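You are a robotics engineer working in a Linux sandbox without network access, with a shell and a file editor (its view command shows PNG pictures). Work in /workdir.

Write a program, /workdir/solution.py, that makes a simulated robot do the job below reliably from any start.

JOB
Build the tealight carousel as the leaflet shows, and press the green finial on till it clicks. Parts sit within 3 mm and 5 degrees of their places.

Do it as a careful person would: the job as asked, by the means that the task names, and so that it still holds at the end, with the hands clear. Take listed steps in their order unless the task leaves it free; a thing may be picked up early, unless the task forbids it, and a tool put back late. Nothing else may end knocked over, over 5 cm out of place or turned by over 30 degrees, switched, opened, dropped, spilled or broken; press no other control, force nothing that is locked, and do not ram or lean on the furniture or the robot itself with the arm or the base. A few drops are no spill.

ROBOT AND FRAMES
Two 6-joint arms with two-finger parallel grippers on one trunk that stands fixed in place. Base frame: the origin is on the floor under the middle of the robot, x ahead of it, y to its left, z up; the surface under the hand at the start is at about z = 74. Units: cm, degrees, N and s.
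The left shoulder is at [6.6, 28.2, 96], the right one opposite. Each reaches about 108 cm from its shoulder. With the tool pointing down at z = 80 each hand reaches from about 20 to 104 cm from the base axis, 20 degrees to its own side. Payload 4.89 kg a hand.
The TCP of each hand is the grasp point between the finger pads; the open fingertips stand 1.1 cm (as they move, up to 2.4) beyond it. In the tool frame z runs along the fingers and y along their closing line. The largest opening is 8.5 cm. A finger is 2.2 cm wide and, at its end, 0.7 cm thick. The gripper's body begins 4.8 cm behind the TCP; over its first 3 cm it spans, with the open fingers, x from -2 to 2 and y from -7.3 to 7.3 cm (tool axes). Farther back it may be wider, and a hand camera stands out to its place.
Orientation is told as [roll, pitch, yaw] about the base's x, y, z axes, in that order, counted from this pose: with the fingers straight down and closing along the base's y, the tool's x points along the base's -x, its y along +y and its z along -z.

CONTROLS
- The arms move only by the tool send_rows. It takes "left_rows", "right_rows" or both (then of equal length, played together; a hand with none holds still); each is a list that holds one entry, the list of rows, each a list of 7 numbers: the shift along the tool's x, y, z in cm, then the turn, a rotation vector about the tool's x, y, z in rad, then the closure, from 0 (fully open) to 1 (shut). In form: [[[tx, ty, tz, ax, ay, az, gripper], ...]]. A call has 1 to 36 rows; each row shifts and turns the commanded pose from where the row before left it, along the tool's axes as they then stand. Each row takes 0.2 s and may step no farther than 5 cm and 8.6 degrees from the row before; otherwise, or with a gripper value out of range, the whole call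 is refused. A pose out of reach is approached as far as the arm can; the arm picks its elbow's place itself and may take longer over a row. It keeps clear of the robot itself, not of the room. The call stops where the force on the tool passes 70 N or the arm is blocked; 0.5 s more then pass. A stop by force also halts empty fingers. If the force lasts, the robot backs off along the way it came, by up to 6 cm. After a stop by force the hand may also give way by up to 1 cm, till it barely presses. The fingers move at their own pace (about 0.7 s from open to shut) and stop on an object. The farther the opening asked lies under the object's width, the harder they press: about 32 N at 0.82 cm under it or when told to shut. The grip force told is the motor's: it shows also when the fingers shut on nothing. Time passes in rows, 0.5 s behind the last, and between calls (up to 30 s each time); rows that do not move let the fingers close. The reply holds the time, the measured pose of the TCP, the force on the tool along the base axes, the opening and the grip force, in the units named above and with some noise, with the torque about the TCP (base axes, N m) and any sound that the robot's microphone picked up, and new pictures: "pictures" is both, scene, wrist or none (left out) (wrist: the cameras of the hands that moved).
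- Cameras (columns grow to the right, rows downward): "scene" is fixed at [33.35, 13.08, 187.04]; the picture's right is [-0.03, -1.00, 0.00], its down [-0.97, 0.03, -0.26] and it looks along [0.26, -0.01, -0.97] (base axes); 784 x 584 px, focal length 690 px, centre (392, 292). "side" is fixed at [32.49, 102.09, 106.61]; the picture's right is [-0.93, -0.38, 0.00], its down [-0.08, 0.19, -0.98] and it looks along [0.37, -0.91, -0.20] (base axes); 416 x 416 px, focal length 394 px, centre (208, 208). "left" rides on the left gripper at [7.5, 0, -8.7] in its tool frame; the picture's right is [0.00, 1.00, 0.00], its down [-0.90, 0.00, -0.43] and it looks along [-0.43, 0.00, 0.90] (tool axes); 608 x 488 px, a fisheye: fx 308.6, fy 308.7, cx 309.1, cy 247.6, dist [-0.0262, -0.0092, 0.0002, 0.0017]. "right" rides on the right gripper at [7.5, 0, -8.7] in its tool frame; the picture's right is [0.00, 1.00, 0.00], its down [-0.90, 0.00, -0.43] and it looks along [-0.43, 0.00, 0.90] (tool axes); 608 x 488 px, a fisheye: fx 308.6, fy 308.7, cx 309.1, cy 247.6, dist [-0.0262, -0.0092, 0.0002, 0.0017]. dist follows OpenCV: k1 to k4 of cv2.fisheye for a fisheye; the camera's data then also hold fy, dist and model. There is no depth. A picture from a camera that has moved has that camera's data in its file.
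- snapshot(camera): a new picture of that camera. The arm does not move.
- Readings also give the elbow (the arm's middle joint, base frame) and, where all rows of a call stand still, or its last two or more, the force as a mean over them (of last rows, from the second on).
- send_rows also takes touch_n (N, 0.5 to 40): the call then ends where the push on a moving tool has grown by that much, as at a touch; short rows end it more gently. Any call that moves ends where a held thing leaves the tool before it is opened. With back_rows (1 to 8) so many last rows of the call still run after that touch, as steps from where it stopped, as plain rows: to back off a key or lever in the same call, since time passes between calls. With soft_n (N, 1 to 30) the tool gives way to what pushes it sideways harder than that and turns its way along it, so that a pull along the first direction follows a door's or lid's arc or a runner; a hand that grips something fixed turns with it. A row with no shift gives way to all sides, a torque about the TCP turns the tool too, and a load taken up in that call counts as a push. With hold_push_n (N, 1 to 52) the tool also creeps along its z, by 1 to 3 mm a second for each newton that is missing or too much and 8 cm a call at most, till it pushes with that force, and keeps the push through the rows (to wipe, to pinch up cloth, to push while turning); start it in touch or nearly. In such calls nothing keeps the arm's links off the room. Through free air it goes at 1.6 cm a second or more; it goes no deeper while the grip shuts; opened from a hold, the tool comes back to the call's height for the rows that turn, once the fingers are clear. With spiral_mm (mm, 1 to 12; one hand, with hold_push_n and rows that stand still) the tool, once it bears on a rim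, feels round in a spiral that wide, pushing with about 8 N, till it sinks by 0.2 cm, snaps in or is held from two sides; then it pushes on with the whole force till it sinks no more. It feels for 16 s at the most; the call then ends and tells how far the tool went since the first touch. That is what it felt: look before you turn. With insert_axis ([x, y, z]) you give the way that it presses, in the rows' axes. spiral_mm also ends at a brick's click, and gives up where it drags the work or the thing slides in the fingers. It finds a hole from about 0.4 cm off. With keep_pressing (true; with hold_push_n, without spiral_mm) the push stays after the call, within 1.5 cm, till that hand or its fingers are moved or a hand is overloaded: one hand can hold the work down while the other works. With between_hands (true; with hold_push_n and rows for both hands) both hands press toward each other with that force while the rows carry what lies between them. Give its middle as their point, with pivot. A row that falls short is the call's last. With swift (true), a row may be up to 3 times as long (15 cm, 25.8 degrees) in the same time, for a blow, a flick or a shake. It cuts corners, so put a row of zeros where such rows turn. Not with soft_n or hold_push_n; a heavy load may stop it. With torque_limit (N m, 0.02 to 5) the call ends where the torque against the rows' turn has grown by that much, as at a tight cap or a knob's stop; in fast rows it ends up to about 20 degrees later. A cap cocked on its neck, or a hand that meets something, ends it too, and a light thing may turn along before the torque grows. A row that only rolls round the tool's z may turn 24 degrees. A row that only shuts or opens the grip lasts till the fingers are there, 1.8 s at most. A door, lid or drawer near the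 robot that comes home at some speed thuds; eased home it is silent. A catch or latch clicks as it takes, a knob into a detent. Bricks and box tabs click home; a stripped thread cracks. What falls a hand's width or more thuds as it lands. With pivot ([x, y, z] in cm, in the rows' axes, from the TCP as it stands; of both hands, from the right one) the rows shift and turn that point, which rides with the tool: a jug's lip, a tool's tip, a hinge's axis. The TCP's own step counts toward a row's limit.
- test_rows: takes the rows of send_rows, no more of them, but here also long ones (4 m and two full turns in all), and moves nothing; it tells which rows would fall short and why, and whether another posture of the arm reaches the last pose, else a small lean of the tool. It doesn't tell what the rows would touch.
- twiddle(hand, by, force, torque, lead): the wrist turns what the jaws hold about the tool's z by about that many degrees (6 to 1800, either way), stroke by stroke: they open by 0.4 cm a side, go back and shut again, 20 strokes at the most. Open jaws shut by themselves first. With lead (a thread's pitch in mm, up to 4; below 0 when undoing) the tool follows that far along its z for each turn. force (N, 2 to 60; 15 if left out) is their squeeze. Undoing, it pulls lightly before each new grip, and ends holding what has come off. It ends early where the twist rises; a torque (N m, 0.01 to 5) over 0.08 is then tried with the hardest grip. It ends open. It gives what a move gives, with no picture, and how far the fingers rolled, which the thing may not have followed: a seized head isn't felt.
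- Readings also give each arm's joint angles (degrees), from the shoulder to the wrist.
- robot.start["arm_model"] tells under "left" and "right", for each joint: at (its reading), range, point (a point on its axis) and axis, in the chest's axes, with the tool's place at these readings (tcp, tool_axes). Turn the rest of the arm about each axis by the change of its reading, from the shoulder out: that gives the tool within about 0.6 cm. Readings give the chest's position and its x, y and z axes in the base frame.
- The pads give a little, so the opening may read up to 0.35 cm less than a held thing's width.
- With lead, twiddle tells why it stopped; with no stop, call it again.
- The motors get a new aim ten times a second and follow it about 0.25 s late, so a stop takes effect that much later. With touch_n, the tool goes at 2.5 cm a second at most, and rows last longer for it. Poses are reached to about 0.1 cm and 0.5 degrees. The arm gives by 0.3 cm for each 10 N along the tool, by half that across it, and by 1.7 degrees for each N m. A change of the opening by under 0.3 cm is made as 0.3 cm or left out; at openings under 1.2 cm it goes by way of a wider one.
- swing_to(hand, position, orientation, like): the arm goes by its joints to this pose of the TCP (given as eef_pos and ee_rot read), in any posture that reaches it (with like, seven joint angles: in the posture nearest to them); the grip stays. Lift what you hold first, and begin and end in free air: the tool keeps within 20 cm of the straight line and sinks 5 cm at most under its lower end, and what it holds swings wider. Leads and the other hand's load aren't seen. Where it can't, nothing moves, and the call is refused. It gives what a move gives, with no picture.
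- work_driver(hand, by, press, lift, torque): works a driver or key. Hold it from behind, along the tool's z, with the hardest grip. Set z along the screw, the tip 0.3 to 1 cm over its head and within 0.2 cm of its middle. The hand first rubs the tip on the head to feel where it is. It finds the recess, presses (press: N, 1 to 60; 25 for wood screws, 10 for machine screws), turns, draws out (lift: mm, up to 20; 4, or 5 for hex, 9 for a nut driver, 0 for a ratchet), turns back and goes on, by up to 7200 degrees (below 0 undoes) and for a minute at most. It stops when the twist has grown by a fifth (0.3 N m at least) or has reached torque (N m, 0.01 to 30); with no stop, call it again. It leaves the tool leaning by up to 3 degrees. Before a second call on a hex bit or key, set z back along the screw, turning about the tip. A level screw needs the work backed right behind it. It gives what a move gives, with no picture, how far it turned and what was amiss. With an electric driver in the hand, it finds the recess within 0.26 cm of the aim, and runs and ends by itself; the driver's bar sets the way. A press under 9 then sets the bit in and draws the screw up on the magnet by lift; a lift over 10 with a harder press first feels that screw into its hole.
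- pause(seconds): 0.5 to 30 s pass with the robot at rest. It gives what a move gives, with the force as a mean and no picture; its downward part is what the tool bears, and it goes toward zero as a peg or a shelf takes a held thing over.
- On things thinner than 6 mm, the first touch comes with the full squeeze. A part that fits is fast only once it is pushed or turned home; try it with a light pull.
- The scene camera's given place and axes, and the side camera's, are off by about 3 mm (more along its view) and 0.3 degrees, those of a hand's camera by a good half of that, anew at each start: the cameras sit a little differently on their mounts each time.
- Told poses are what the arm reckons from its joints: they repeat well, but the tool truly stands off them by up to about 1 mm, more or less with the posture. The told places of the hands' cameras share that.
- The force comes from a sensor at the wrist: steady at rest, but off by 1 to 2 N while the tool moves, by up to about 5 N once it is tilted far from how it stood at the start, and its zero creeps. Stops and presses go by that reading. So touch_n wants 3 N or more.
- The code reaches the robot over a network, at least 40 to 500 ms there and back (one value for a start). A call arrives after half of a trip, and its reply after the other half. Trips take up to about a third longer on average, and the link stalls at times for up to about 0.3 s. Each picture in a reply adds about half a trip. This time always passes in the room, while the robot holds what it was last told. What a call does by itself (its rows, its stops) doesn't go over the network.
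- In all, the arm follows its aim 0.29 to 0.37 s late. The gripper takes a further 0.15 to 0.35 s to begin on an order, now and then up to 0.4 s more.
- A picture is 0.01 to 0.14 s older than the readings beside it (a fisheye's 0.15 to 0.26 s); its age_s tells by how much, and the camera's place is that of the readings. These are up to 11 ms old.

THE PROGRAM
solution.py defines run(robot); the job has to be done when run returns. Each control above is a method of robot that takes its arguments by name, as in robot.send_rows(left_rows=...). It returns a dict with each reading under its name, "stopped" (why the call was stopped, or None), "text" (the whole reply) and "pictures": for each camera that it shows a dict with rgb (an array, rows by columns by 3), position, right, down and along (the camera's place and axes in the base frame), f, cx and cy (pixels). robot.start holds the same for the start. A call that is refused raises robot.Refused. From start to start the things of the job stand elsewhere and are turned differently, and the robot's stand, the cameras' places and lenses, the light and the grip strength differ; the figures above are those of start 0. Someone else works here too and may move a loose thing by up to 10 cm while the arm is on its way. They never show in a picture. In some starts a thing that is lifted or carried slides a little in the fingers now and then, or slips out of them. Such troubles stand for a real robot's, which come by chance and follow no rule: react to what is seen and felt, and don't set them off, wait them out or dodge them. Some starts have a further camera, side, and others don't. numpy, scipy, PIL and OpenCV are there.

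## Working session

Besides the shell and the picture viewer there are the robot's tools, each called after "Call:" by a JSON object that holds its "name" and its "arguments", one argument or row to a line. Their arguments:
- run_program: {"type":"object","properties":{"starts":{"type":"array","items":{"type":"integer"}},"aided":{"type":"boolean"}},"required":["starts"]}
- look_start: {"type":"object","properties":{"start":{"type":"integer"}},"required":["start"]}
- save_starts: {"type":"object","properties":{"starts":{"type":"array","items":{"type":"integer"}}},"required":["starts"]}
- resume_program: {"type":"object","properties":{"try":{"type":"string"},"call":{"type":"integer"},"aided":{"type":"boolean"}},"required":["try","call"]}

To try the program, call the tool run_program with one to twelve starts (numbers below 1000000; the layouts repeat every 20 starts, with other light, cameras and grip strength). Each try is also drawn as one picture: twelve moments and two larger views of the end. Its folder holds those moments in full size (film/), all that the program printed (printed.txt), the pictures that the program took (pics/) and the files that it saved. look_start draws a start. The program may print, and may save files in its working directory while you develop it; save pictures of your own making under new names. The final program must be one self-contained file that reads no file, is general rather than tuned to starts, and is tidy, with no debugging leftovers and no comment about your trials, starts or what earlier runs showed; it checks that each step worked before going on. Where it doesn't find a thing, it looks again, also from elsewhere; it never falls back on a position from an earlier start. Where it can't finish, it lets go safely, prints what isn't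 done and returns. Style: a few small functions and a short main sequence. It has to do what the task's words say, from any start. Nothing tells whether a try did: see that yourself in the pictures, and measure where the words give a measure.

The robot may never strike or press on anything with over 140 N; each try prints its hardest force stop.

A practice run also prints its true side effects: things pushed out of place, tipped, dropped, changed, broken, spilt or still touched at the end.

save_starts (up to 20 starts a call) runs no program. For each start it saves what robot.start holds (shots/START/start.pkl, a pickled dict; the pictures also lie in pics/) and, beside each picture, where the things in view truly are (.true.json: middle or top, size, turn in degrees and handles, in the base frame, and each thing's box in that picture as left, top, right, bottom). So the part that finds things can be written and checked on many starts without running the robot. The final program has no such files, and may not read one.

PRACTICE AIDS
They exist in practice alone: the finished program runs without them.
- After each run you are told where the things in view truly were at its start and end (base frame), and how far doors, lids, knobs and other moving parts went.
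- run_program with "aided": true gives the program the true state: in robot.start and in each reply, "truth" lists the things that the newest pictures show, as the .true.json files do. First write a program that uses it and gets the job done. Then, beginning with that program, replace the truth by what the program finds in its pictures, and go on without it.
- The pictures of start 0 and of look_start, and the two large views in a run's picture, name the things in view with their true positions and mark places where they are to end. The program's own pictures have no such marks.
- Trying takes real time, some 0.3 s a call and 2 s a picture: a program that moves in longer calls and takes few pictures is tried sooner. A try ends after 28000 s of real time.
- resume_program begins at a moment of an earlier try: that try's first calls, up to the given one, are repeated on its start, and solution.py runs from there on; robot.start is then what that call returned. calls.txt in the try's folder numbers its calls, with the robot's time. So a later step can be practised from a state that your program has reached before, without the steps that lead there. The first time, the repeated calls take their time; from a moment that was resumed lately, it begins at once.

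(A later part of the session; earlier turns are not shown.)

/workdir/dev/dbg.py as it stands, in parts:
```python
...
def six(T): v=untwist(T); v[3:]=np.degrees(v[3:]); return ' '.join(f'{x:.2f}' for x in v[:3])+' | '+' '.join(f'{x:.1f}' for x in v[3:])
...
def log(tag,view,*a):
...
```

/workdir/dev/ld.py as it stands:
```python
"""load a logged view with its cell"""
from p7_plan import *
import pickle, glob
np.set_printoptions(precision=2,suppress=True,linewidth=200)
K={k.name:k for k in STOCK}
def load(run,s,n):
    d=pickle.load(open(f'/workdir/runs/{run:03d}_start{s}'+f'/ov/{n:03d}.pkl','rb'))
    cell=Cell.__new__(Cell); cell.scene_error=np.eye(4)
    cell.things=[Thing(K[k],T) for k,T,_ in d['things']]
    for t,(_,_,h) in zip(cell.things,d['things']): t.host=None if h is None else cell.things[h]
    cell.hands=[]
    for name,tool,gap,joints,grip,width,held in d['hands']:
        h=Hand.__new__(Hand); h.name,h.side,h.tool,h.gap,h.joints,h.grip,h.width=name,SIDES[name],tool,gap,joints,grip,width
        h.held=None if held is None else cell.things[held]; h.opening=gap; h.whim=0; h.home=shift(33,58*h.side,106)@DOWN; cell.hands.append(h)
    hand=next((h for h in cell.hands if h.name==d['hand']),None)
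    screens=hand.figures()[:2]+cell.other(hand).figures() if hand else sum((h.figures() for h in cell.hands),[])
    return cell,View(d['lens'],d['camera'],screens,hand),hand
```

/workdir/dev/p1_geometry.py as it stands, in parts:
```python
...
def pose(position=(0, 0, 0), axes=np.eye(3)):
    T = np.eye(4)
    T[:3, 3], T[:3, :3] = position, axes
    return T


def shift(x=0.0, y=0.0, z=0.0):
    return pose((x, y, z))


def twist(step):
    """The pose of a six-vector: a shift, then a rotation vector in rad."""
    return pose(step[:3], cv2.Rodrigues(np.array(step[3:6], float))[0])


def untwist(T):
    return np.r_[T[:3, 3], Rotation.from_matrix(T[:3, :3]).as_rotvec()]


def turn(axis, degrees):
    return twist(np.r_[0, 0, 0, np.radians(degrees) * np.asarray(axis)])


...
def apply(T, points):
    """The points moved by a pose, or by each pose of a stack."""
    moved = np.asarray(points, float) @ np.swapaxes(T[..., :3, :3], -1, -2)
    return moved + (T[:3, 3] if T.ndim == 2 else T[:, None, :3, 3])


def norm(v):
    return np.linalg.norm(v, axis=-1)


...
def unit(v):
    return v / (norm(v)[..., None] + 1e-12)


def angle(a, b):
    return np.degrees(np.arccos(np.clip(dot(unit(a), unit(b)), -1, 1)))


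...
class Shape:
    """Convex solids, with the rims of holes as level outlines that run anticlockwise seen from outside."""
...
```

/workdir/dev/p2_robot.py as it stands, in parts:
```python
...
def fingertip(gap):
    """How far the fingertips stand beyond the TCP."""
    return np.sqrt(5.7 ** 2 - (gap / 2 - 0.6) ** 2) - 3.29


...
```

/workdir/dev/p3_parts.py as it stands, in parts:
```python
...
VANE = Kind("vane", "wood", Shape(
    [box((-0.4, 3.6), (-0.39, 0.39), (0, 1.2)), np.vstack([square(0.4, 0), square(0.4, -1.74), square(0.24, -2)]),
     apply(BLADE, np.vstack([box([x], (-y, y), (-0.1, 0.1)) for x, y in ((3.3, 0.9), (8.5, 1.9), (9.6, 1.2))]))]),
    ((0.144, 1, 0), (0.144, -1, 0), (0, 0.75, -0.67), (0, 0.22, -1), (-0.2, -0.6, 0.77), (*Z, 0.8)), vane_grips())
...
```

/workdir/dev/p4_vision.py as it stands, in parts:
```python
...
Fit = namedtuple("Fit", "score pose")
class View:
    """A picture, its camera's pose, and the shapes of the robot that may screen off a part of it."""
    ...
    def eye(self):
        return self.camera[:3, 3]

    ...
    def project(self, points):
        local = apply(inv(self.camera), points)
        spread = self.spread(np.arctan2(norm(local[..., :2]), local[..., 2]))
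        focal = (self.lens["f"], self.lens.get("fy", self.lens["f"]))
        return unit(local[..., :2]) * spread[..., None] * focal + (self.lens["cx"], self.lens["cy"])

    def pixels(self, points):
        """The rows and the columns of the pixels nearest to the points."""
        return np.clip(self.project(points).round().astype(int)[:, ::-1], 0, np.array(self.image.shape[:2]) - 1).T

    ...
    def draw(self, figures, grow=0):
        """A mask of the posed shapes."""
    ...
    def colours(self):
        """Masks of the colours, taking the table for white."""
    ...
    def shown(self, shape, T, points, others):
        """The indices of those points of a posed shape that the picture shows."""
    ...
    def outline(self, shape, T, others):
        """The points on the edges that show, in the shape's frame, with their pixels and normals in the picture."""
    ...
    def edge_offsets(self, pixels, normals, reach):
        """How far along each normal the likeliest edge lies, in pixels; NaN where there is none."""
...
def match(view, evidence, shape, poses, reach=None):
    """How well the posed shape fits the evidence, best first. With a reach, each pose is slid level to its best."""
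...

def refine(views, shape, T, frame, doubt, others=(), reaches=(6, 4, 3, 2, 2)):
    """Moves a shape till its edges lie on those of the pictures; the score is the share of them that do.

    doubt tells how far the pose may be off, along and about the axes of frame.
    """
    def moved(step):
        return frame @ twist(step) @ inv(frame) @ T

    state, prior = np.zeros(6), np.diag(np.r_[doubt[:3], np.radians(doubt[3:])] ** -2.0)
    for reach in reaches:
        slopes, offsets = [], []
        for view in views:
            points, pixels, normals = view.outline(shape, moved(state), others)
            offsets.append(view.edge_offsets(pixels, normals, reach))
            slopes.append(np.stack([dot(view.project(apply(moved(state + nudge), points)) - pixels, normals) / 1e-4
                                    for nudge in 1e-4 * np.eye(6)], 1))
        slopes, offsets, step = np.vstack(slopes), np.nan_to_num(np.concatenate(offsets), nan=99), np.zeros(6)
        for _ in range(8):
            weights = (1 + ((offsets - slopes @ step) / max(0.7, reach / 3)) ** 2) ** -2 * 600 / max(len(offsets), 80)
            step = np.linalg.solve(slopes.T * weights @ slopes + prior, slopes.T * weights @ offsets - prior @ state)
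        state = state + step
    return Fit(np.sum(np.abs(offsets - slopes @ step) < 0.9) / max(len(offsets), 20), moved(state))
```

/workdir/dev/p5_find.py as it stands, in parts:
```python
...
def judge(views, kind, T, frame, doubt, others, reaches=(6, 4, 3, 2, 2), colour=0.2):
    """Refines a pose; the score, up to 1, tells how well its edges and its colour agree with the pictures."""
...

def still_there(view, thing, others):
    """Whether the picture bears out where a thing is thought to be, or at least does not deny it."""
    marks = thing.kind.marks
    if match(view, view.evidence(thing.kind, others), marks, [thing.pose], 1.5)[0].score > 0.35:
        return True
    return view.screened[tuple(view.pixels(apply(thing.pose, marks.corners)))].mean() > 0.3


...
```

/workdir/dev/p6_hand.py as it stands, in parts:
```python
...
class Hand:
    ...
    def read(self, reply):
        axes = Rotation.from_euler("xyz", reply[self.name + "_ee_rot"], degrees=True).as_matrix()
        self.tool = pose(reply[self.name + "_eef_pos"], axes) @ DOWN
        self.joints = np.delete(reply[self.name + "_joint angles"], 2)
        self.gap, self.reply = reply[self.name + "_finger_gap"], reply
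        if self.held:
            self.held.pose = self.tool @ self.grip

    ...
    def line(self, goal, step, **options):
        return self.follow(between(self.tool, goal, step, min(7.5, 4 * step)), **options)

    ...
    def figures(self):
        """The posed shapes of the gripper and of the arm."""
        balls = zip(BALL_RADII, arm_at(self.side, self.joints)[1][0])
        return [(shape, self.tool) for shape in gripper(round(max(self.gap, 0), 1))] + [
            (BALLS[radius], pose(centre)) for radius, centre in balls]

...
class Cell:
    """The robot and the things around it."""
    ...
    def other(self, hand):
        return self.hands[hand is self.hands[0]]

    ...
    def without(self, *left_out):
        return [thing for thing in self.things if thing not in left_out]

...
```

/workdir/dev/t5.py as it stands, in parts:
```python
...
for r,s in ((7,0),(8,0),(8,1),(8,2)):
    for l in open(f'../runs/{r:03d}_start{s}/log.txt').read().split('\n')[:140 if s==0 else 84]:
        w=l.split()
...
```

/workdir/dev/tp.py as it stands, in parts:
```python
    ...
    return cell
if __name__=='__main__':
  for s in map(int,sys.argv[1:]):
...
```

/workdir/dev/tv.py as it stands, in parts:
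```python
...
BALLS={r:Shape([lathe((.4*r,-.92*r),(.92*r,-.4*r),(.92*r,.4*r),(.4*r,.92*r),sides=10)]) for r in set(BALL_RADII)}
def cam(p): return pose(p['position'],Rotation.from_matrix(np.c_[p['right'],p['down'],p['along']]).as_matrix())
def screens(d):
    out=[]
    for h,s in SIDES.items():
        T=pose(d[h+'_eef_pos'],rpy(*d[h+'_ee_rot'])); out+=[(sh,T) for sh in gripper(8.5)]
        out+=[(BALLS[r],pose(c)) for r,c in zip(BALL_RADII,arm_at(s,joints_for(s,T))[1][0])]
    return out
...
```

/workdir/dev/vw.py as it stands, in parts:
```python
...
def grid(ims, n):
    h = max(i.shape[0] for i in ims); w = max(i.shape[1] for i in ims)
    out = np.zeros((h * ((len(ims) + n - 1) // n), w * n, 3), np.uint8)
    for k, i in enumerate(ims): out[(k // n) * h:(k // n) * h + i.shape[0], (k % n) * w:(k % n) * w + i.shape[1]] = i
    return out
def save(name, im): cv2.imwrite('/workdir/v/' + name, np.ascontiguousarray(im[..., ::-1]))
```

View /workdir/v/a.png

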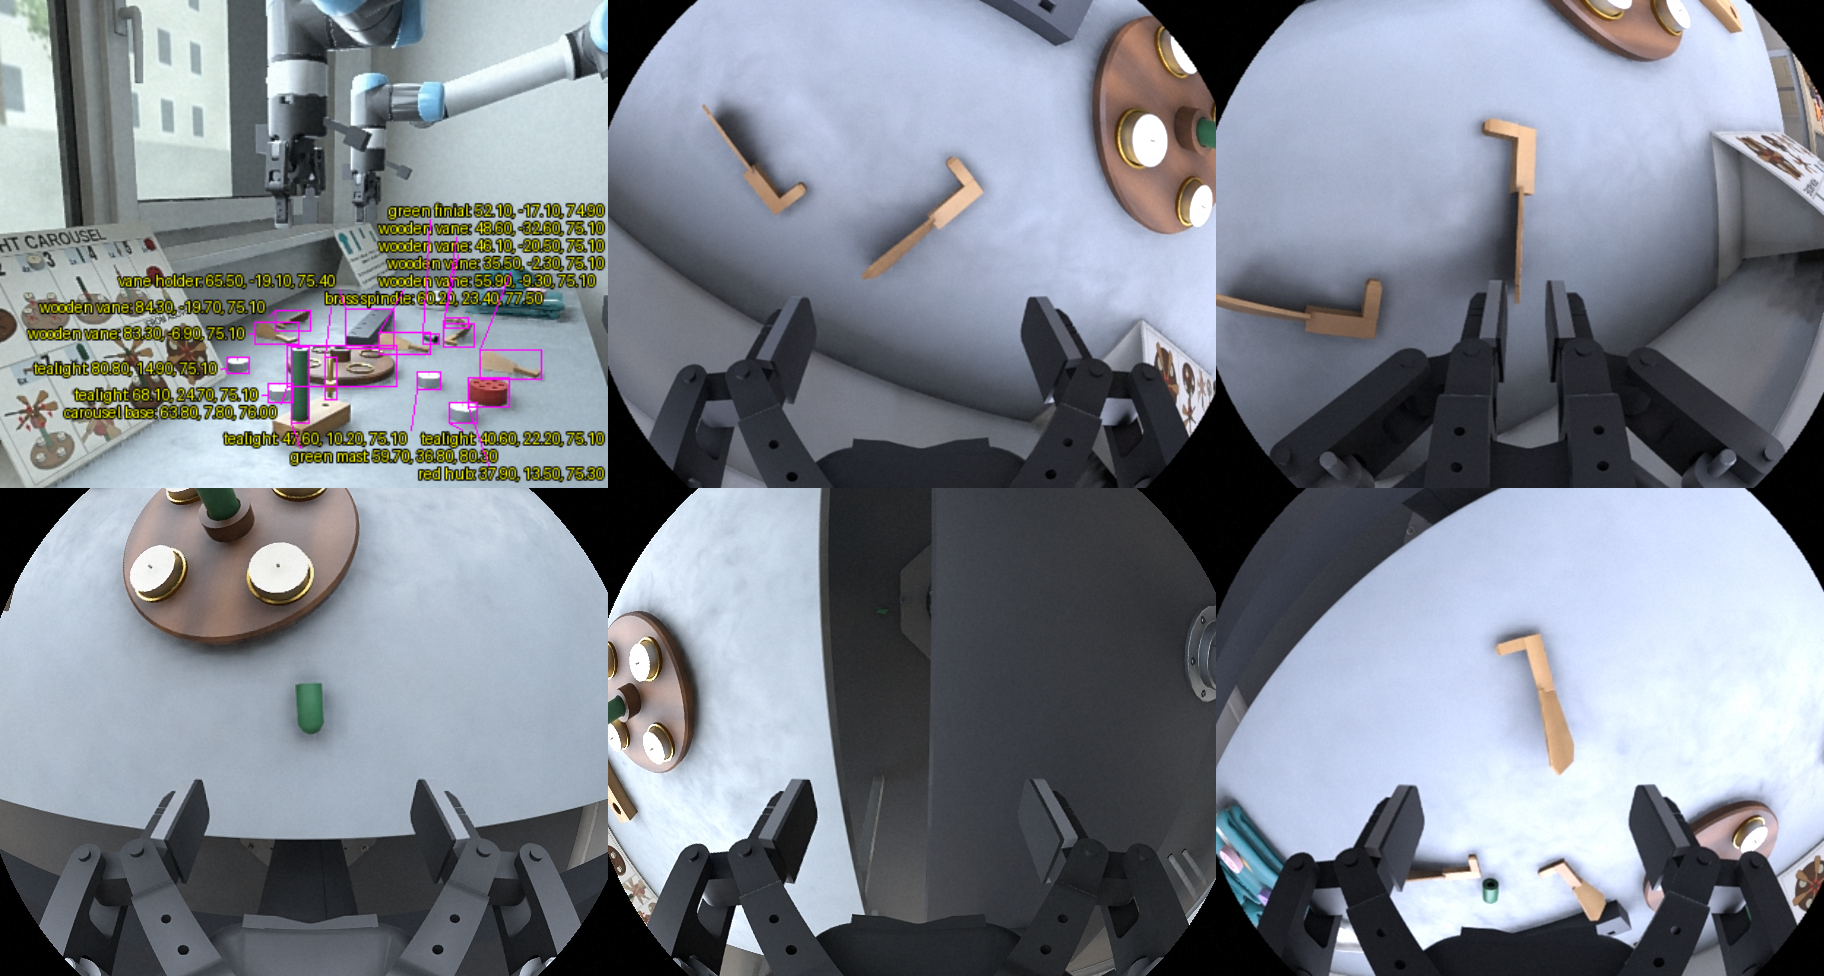

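```bash
cd /workdir/dev; python - <<'E'
from ld import *
import vw, pickle
d=pickle.load(open('../shots/0/start.pkl','rb'))['pictures']
a=cv2.resize(d['side']['rgb'][120:320,60:300],None,fx=4,fy=4,interpolation=cv2.INTER_CUBIC)
b=cv2.resize(d['scene']['rgb'][0:200,360:600],None,fx=4,fy=4,interpolation=cv2.INTER_CUBIC)
vw.save('a.png',vw.grid([a,b],2))
print([s for s in range(20) if 'side' in pickle.load(open(f'../shots/{s}/start.pkl','rb'))['pictures']])
E
```

```text
[0, 1, 2, 3, 4, 5, 6, 7, 8, 9, 10, 11, 12, 13, 14, 15, 16, 17, 18, 19]
```

View /workdir/v/a.png

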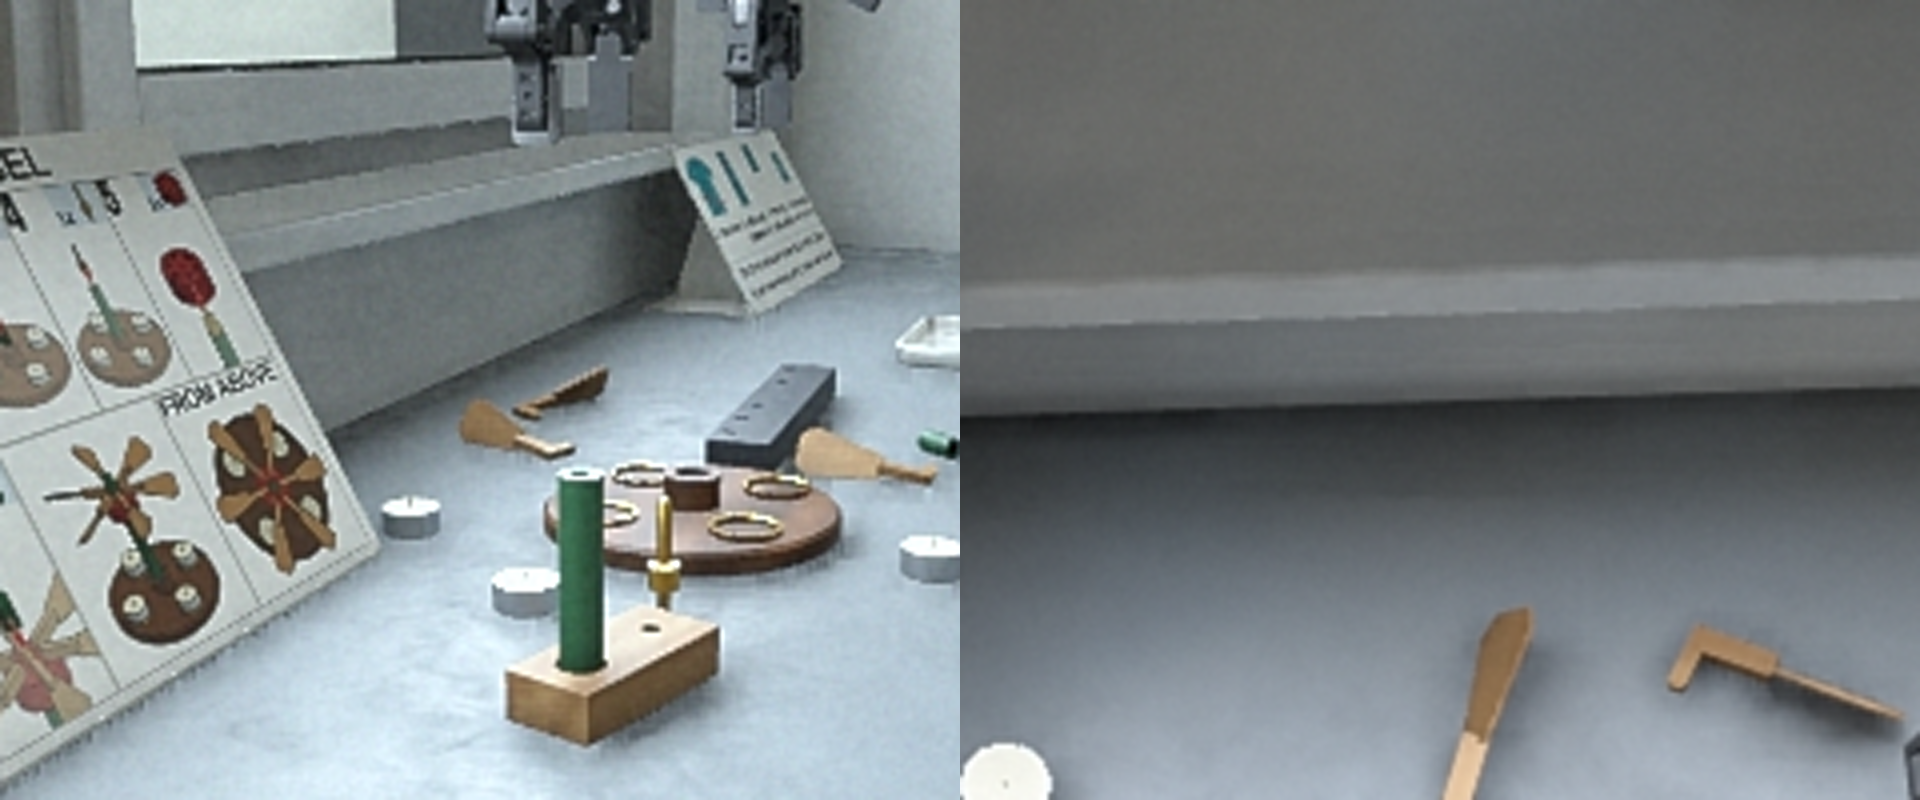

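```bash
cd /workdir/dev; python - <<'E'
from ld import *
from tv import cam
import vw, pickle
d=pickle.load(open('../shots/0/start.pkl','rb'))['pictures']
def plane(p,a,b):
    C=cam(p); r=[C[:3,:3]@[(u-p['cx'])/p['f'],(v-p['cy'])/p['f'],1] for u,v in (a,b)]; n=unit(np.cross(*r)); return n,n@C[:3,3]
S=lambda u,v:(60+(u+.5)/4-.5,120+(v+.5)/4-.5); Q=lambda u,v:(360+(u-960+.5)/4-.5,(v+.5)/4-.5)
for name,s,q in (('top',((230,243),(670,147)),((960,285),(1919,255))),('bottom',((247,272),(675,163)),((960,329),(1919,297))),('foot',((335,433),(672,287)),((960,415),(1919,388)))):
    n1,d1=plane(d['side'],S(*s[0]),S(*s[1])); n2,d2=plane(d['scene'],Q(*q[0]),Q(*q[1]))
    print(name,[np.linalg.solve([n1,n2,Y],[d1,d2,y]) for y in (10,-20)])
# rectify the far strip on the table plane for all starts
ims=[]
for s in range(20):
    p=pickle.load(open(f'../shots/{s}/start.pkl','rb'))['pictures']['scene']
    im=vw.plane(p,(102,-5,74),(0,-.25,0),(-.25,0,0),440,150).copy()
    for x in (95,100,105,110): cv2.line(im,(0,int(75-(x-102)*4)),(14,int(75-(x-102)*4)),(255,0,0),1)
    cv2.putText(im,str(s),(20,20),0,.6,(255,255,0),2); ims.append(im); print(s,np.array(p['position']).round(0),end='; ')
vw.save('a.png',vw.grid(ims,4))
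E
```

```text
top [array([94.39, 10.  , 92.7 ]), array([ 94.34, -20.  ,  92.87])]
bottom [array([93.76, 10.  , 90.66]), array([ 93.74, -20.  ,  90.9 ])]
foot [array([99.59, 10.  , 74.2 ]), array([ 99.61, -20.  ,  74.07])]
0 [ 33.  13. 187.]; 1 [ 82.   1. 189.]; 2 [ 36.  14. 188.]; 3 [102.  12. 188.]; 4 [ 68.  28. 229.]; 5 [ 44.   6. 195.]; 6 [ 88.  11. 193.]; 7 [ 94.   6. 224.]; 8 [ 34.  18. 186.]; 9 [ 97.   4. 187.]; 10 [ 19. -28. 221.]; 11 [ 65.  19. 192.]; 12 [ 60. -12. 188.]; 13 [ 71.   3. 189.]; 14 [ 25.  -4. 186.]; 15 [ 10.  -1. 218.]; 16 [ 43.  11. 183.]; 17 [ 12. -11. 190.]; 18 [ 84.  16. 195.]; 19 [ 66.  -2. 192.]; 
```

View /workdir/v/a.png

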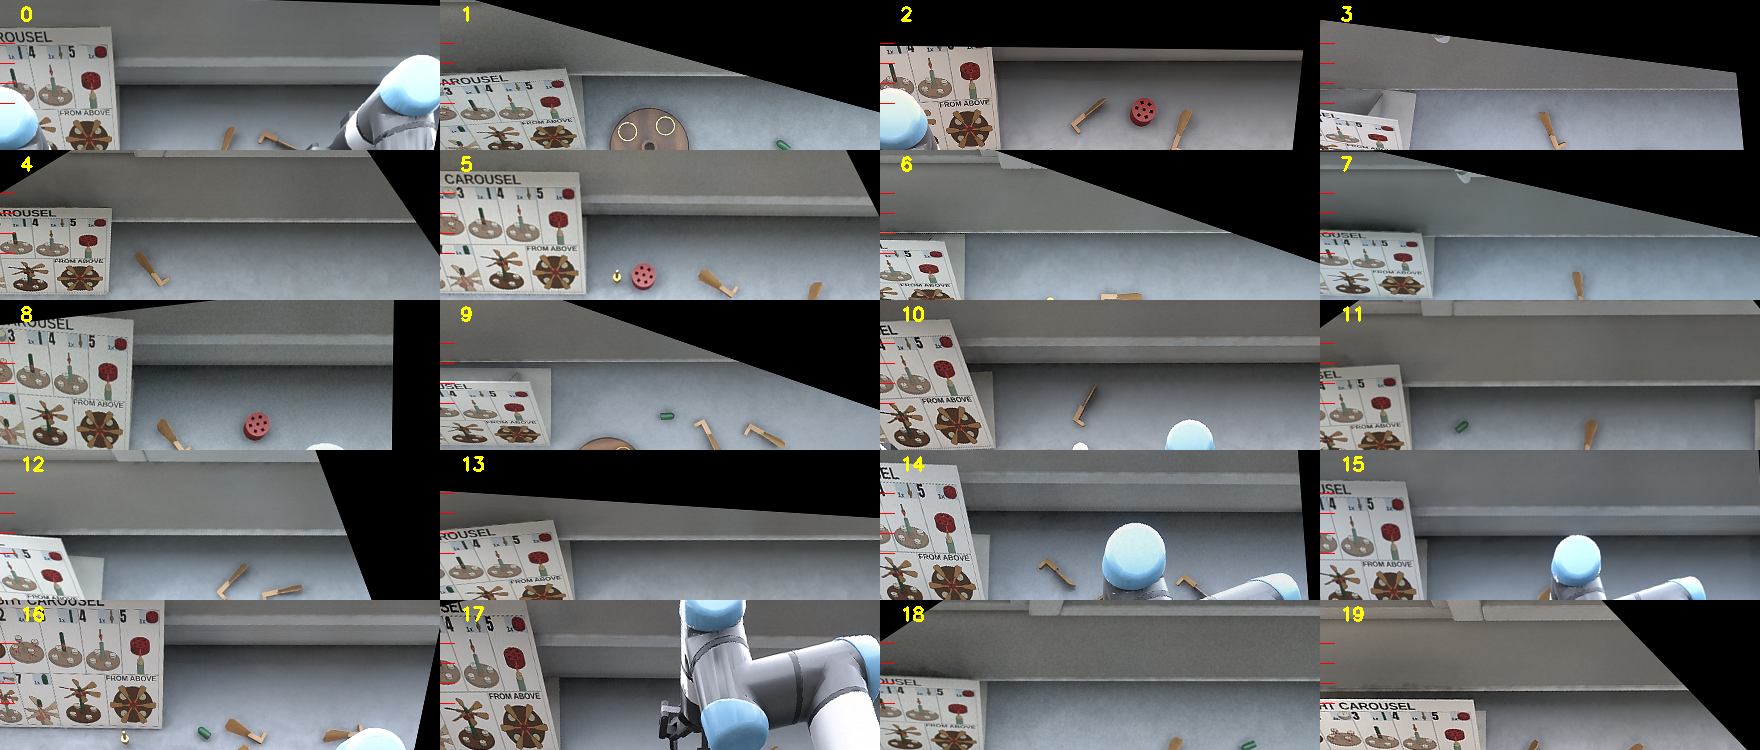

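```bash
cd /workdir/dev; cat > t6.py <<'E'
from p6_hand import *
from tv import cam, screens
import pickle, json
class Fake:
    def __init__(s,d): s.start=d
WALL_EDGES=[(0,TABLE),(-5.7,90.8),(-5.4,92.8)]
ROOM=Shape([box((0,30),(-90,90),(TABLE,91)),box((-5.6,30),(-90,90),(90.8,92.8))])
def wall_distance(views):
    places,merit=np.arange(95,112,0.25),0
    for view,(x,z) in itertools.product(views,WALL_EDGES):
        points=box([x],range(-40,10,2),[z]); contrast=[]
        for place in places:
            seen=points[view.shown(ROOM,shift(place),points,())]+place*X
            before,behind=(view.image[tuple(view.pixels(seen+step*(X+Z)))].sum(1) for step in (-0.25,0.25))
            contrast.append(abs(np.median(before-behind)) if len(seen)>5 else 0)
        merit=merit+np.sqrt(np.convolve(contrast,np.hanning(7),'same'))
    return places,merit
for s in range(20):
    d=pickle.load(open(f'../shots/{s}/start.pkl','rb')); cell=Cell(Fake(d)); p=d['pictures']['scene']
    vs=[View(p,cam(p),screens(d))]+[h.view(d['pictures'][h.name],cell.other(h).figures()) for h in cell.hands]
    out=[]
    for v in ([vs[0]],vs[1:],vs):
        pl,m=wall_distance(v); i=m.argmax(); out.append(f'{pl[i]:.1f} {m[i]:.0f}/{m[np.abs(pl-pl[i])>2].max():.0f}')
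    print(s,out)
E
OMP_NUM_THREADS=1 python t6.py; grep -h "TROUBLE" -B2 ../runs/009_start4/log.txt | cut -c1-220 | head -4
```

```text
0 ['99.8 46/35', '99.5 26/19', '99.8 71/54']
1 ['104.5 39/17', '95.2 20/16', '104.8 48/31']
2 ['100.0 34/23', '99.8 20/16', '100.0 54/38']
3 ['104.8 26/12', '105.0 31/19', '104.8 57/27']
4 ['104.5 37/15', '104.8 17/14', '104.5 54/26']
5 ['104.5 45/35', '100.2 10/9', '104.5 45/44']
6 ['103.8 39/15', '100.0 10/9', '103.8 39/23']
7 ['104.2 30/13', '105.0 15/11', '104.5 41/22']
8 ['104.5 44/36', '98.2 17/16', '104.5 58/53']
9 ['109.8 36/14', '95.0 0/0', '109.8 36/14']
10 ['105.0 44/34', '99.5 19/17', '99.5 53/44']
11 ['100.0 36/15', '99.8 17/9', '100.0 52/24']
12 ['99.5 66/18', '99.8 32/19', '99.5 95/35']
13 ['99.8 40/16', '99.8 31/17', '99.8 70/32']
14 ['105.2 43/34', '99.5 19/17', '99.0 53/43']
15 ['99.5 45/25', '100.2 17/9', '99.5 56/34']
16 ['109.5 45/37', '97.2 16/11', '103.8 45/45']
17 ['101.2 43/24', '99.8 17/9', '101.2 53/34']
18 ['103.8 35/15', '96.5 17/9', '103.8 40/29']
19 ['99.2 39/18', '95.5 10/10', '98.8 41/28']
186 taken right t=622.2 gap 0.24 f 24.3 F [-0.1, 0.5, 1.4] err 0.01 0.02 0.00 | -0.2 -0.3 -0.4
187 handover 1.9 left w 0.78 final True tilt 59 in-part 0 at [38. 19. 83.]
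188 TROUBLE left t=606.5 gap 1.48 f 0.1 F [0.2, -0.5, 0.2] at [ 33.  58. 106.] right t=624.2 gap 0.24 f 24.6 F [0.2, 0.2, 0.4] at [ 77. -39.  82.] the right hand has no free way  
--
```

```bash
cd /workdir/dev; python - <<'E'
s=open('p4_vision.py').read()
old=s[s.index('def refine('):]
s=s.replace(old,'''def refine(views, shape, T, frame, doubt, others=(), reaches=(6, 4, 3, 2, 2)):
    """Moves a shape till its edges lie on those of the pictures; the score is the share of them that do.

    doubt tells how far the pose may be off, along and about the axes of frame. In the score, the edges of
    each direction count about alike, however few they are.
    """
    def moved(step):
        return frame @ twist(step) @ inv(frame) @ T

    state, prior = np.zeros(6), np.diag(np.r_[doubt[:3], np.radians(doubt[3:])] ** -2.0)
    for reach in reaches:
        slopes, offsets, directions = [], [], []
        for view in views:
            points, pixels, normals = view.outline(shape, moved(state), others)
            offsets.append(view.edge_offsets(pixels, normals, reach))
            directions += list(4 * len(offsets) + np.round(np.arctan2(*normals.T) / np.pi * 4).astype(int) % 4)
            slopes.append(np.stack([dot(view.project(apply(moved(state + nudge), points)) - pixels, normals) / 1e-4
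                                    for nudge in 1e-4 * np.eye(6)], 1))
        slopes, offsets, step = np.vstack(slopes), np.nan_to_num(np.concatenate(offsets), nan=99), np.zeros(6)
        for _ in range(8):
            weights = (1 + ((offsets - slopes @ step) / max(0.7, reach / 3)) ** 2) ** -2 * 600 / max(len(offsets), 80)
            step = np.linalg.solve(slopes.T * weights @ slopes + prior, slopes.T * weights @ offsets - prior @ state)
        state = state + step
    shares = 1 / (np.bincount(directions + [0])[directions] + 15)
    return Fit(shares[np.abs(offsets - slopes @ step) < 0.9].sum() / max(shares.sum(), 0.8), moved(state))
''')
open('p4_vision.py','w').write(s)
E
cat > tb.py <<'E'
"""benchmark of the in-hand fit: perturb the prior by a slide"""
from ld import *
from dbg import six, crop
import sys,time,vw
def cases(kinds):
    for r,s in ((9,0),(9,1),(9,2),(9,3),(9,4),(9,5)):
        L=open(f'../runs/{r:03d}_start{s}/log.txt').read().split('\n')
        for i,l in enumerate(L):
            w=l.split()
            if len(w)>3 and w[1]=='held' and w[2] in kinds and ' measure base' in L[i+1]: yield r,s,int(w[0])
if __name__=='__main__':
  from p8_job import find_grip
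  rng=np.random.default_rng(1); ims=[]
  for r,s,n in list(cases(sys.argv[1].split(',')))[int(sys.argv[2])::int(sys.argv[3])]:
    c,v,h=load(r,s,n); part=h.held; fr=h.tool@shift(z=fingertip(h.width)-1.07); o=c.without(part); T0=part.pose
    t=time.time(); ref=find_grip([v],h,o); t=time.time()-t; line=f'{s} {n} {part.kind.name} {ref.score:.2f} {six(inv(fr)@ref.pose@inv(T0)@fr)} {t:.1f}s ::'
    tip=np.array([0,0,-2.]) if part.kind is VANE else np.zeros(3); bad=0
    for k in range(4):
        a=rng.uniform(0,7); d=rng.uniform(.3,.9); part.pose=fr@shift(d*np.cos(a),0,d*np.sin(a))@turn(Y,rng.uniform(-10,10))@inv(fr)@ref.pose
        f=find_grip([v],h,o); e=inv(ref.pose)@f.pose; ee=apply(e,tip)-tip; line+=f' {norm(ee[:2]):.2f}/{ee[2]:.1f}/{angle(e[:3,2],Z):.0f}'
    print(line.replace('0.','.'),flush=True)
E
python - <<'E'
s=open('/workdir/dev/p5_find.py').read()
s=s.replace('''def still_there(''','''def find_grip(views, hand, others):
    """Where the held part is. It may have slid along the pads or turned between them, but likelier has not."""
    kind, expected, frame = hand.held.kind, hand.held.pose, hand.tool @ shift(z=fingertip(hand.width) - 1.07)
    evidence = [view.evidence(kind, others) * (view.colours[kind.colour] | ~view.screened) for view in views]

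    def cover(T):
        return sum(field[view.draw([(kind.shape, T)])].sum() for view, field in zip(views, evidence))

    def slide(T):
        return norm(untwist(inv(frame) @ T @ inv(expected) @ frame) * (1, 1, 1, 3, 3, 3))

    steps = np.arange(-1.25, 1.3, 0.25)
    slides = [frame @ shift(x, 0, z) @ turn(Y, tilt) @ inv(frame) @ expected for x, z, tilt in box(steps, steps, range(-30, 31, 6))]
    guesses = sorted(match(views[-1], evidence[-1], kind.shape, slides), key=lambda fit: 0.05 * slide(fit.pose) - fit.score)
    fits = [judge(views, kind, T, frame, (0.2, 0.03, 0.2, 0.4, 3, 0.4), others, (8, 6, 4, 3, 2, 2))
            for T in [expected] + [guess.pose for guess in guesses[:24:3]]]
    most = max(*[cover(fit.pose) for fit in fits], 500)
    return max(fits, key=lambda fit: fit.score + cover(fit.pose) / most - 0.1 * slide(fit.pose))


def still_there(''')
open('/workdir/dev/p5_find.py','w').write(s)
E
(OMP_NUM_THREADS=1 python tb.py vane 0 6 > /tmp/a.txt & OMP_NUM_THREADS=1 python tb.py vane 1 6 > /tmp/b.txt; wait); cat /tmp/a.txt /tmp/b.txt
```

```text
0 117 vane .95 .23 -.02 .15 | -.1 4.3 .2 .5s :: .01/-.0/0 .01/-.0/0 .01/.0/0 .01/-.0/0
0 159 vane .91 .03 -.02 -.03 | -.5 .2 -.3 .5s :: .01/.0/0 .01/.0/0 .01/.0/0 .01/.0/0
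0 213 vane .97 .01 .00 -.04 | .1 1.0 -.0 .5s :: .00/.0/0 .00/-.0/0 .01/-.0/0 .44/.4/4
1 119 vane .73 -.53 .01 .63 | .1 32.6 -.0 .5s :: .26/.1/0 .25/.0/3 .01/-.0/0 .56/-.1/2
1 173 vane .97 -.04 .01 .03 | -.3 .5 -.1 .5s :: .19/.1/4 .18/.2/4 .19/.2/4 .18/.2/4
2 123 vane .84 -.01 -.00 .02 | -.2 .3 -.1 .5s :: .01/-.0/0 .27/1.0/5 .02/-.1/0 .00/.0/0
2 177 vane .82 .12 .00 -.26 | -.2 -.5 -.2 .5s :: .52/-1.1/13 .01/.0/0 .01/.0/0 .54/-1.1/13
3 118 vane .89 .01 -.02 -.15 | -.4 3.7 .1 .5s :: .02/.0/0 .10/-.2/1 .02/.0/0 .09/-.2/1
3 150 vane .88 .20 .01 -.17 | .1 -.1 -.3 .5s :: .00/.0/0 .02/.0/0 .02/.0/0 .24/-.2/0
3 182 vane .89 .15 .01 -.09 | -.0 -2.5 -.2 .5s :: .00/-.0/0 .00/-.0/0 .02/.1/0 .50/-.1/3
3 233 vane .99 .01 .01 .14 | .2 -.9 .0 .5s :: .12/.7/5 .01/-.0/0 .04/.1/1 .02/.0/0
4 140 vane .89 .02 -.01 -.04 | -.3 .5 .1 .5s :: .00/.0/0 .01/.0/0 .55/.3/7 .58/.2/7
4 202 vane .96 .00 -.06 -.01 | -1.2 .3 -.1 .5s :: .01/.0/0 .01/.0/0 .00/-.0/0 .01/.0/0
5 148 vane .94 .03 -.01 -.04 | -.0 .3 .1 .5s :: .01/-.0/0 .00/.0/0 .04/.9/5 .00/-.0/0
5 202 vane .90 -.02 .00 .01 | .3 .3 .1 .5s :: .11/-.3/0 .23/-.6/1 .01/-.0/0 .12/-.3/1
0 120 vane .94 .26 .03 .24 | .5 5.4 .3 .5s :: .01/-.0/0 .01/-.0/0 .00/-.0/0 .01/-.0/0
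0 174 vane .57 -.91 -.01 .95 | .2 3.4 .3 .4s :: .12/.2/6 .08/.2/6 .10/.0/16 .36/.5/22
0 228 vane .84 -.02 -.02 -.04 | -.5 -.4 -.2 .4s :: .03/.0/2 .02/.0/2 .03/.0/2 .03/.0/2
1 134 vane .99 .10 -.01 .09 | .1 .2 .0 .4s :: .00/-.0/0 .00/-.0/0 .00/-.0/0 .00/.0/0
1 188 vane .98 -.02 .01 -.10 | -.2 -1.4 -.1 .5s :: .21/.1/5 .21/.2/4 .21/.1/4 .21/.2/5
2 138 vane .95 .16 -.01 -.05 | -.2 .9 -.2 .5s :: .01/-.0/0 .00/.0/0 .00/-.0/0 .00/-.0/0
2 203 vane .91 .10 -.01 .01 | -.4 1.6 -.1 .5s :: .01/.0/0 .00/.0/0 .00/.0/2 .00/-.0/0
3 133 vane .87 -.16 -.01 .39 | -.1 3.6 .1 .5s :: .00/-.0/0 .04/-.1/0 .02/.0/0 .01/-.0/0
3 154 vane .88 -.00 -.01 -.00 | -.1 .1 .0 .5s :: .00/-.0/0 .03/.0/0 .01/.0/0 .06/-.1/0
3 197 vane .63 -.69 .00 .15 | -.5 19.5 -.1 .4s :: .15/.2/1 .04/-.0/0 .14/.2/1 .06/.2/3
4 105 vane .94 .00 -.02 -.01 | -.3 -1.1 -.1 .5s :: .00/.0/0 .18/-.2/0 .17/-.2/0 .01/-.0/0
4 155 vane .65 -.89 -.02 .84 | -.3 29.9 .1 .5s :: .25/-.2/7 .09/.1/6 .06/-.1/3 .02/-.2/19
5 120 vane .93 -.01 .01 -.01 | .3 -1.4 -.2 .4s :: .01/.0/0 .00/.0/0 .00/.0/0 .00/.0/0
5 163 vane .91 -.04 .00 .01 | .0 1.2 -.3 .4s :: .02/-.0/0 .01/-.0/0 .01/-.0/0 .03/-.0/0
```

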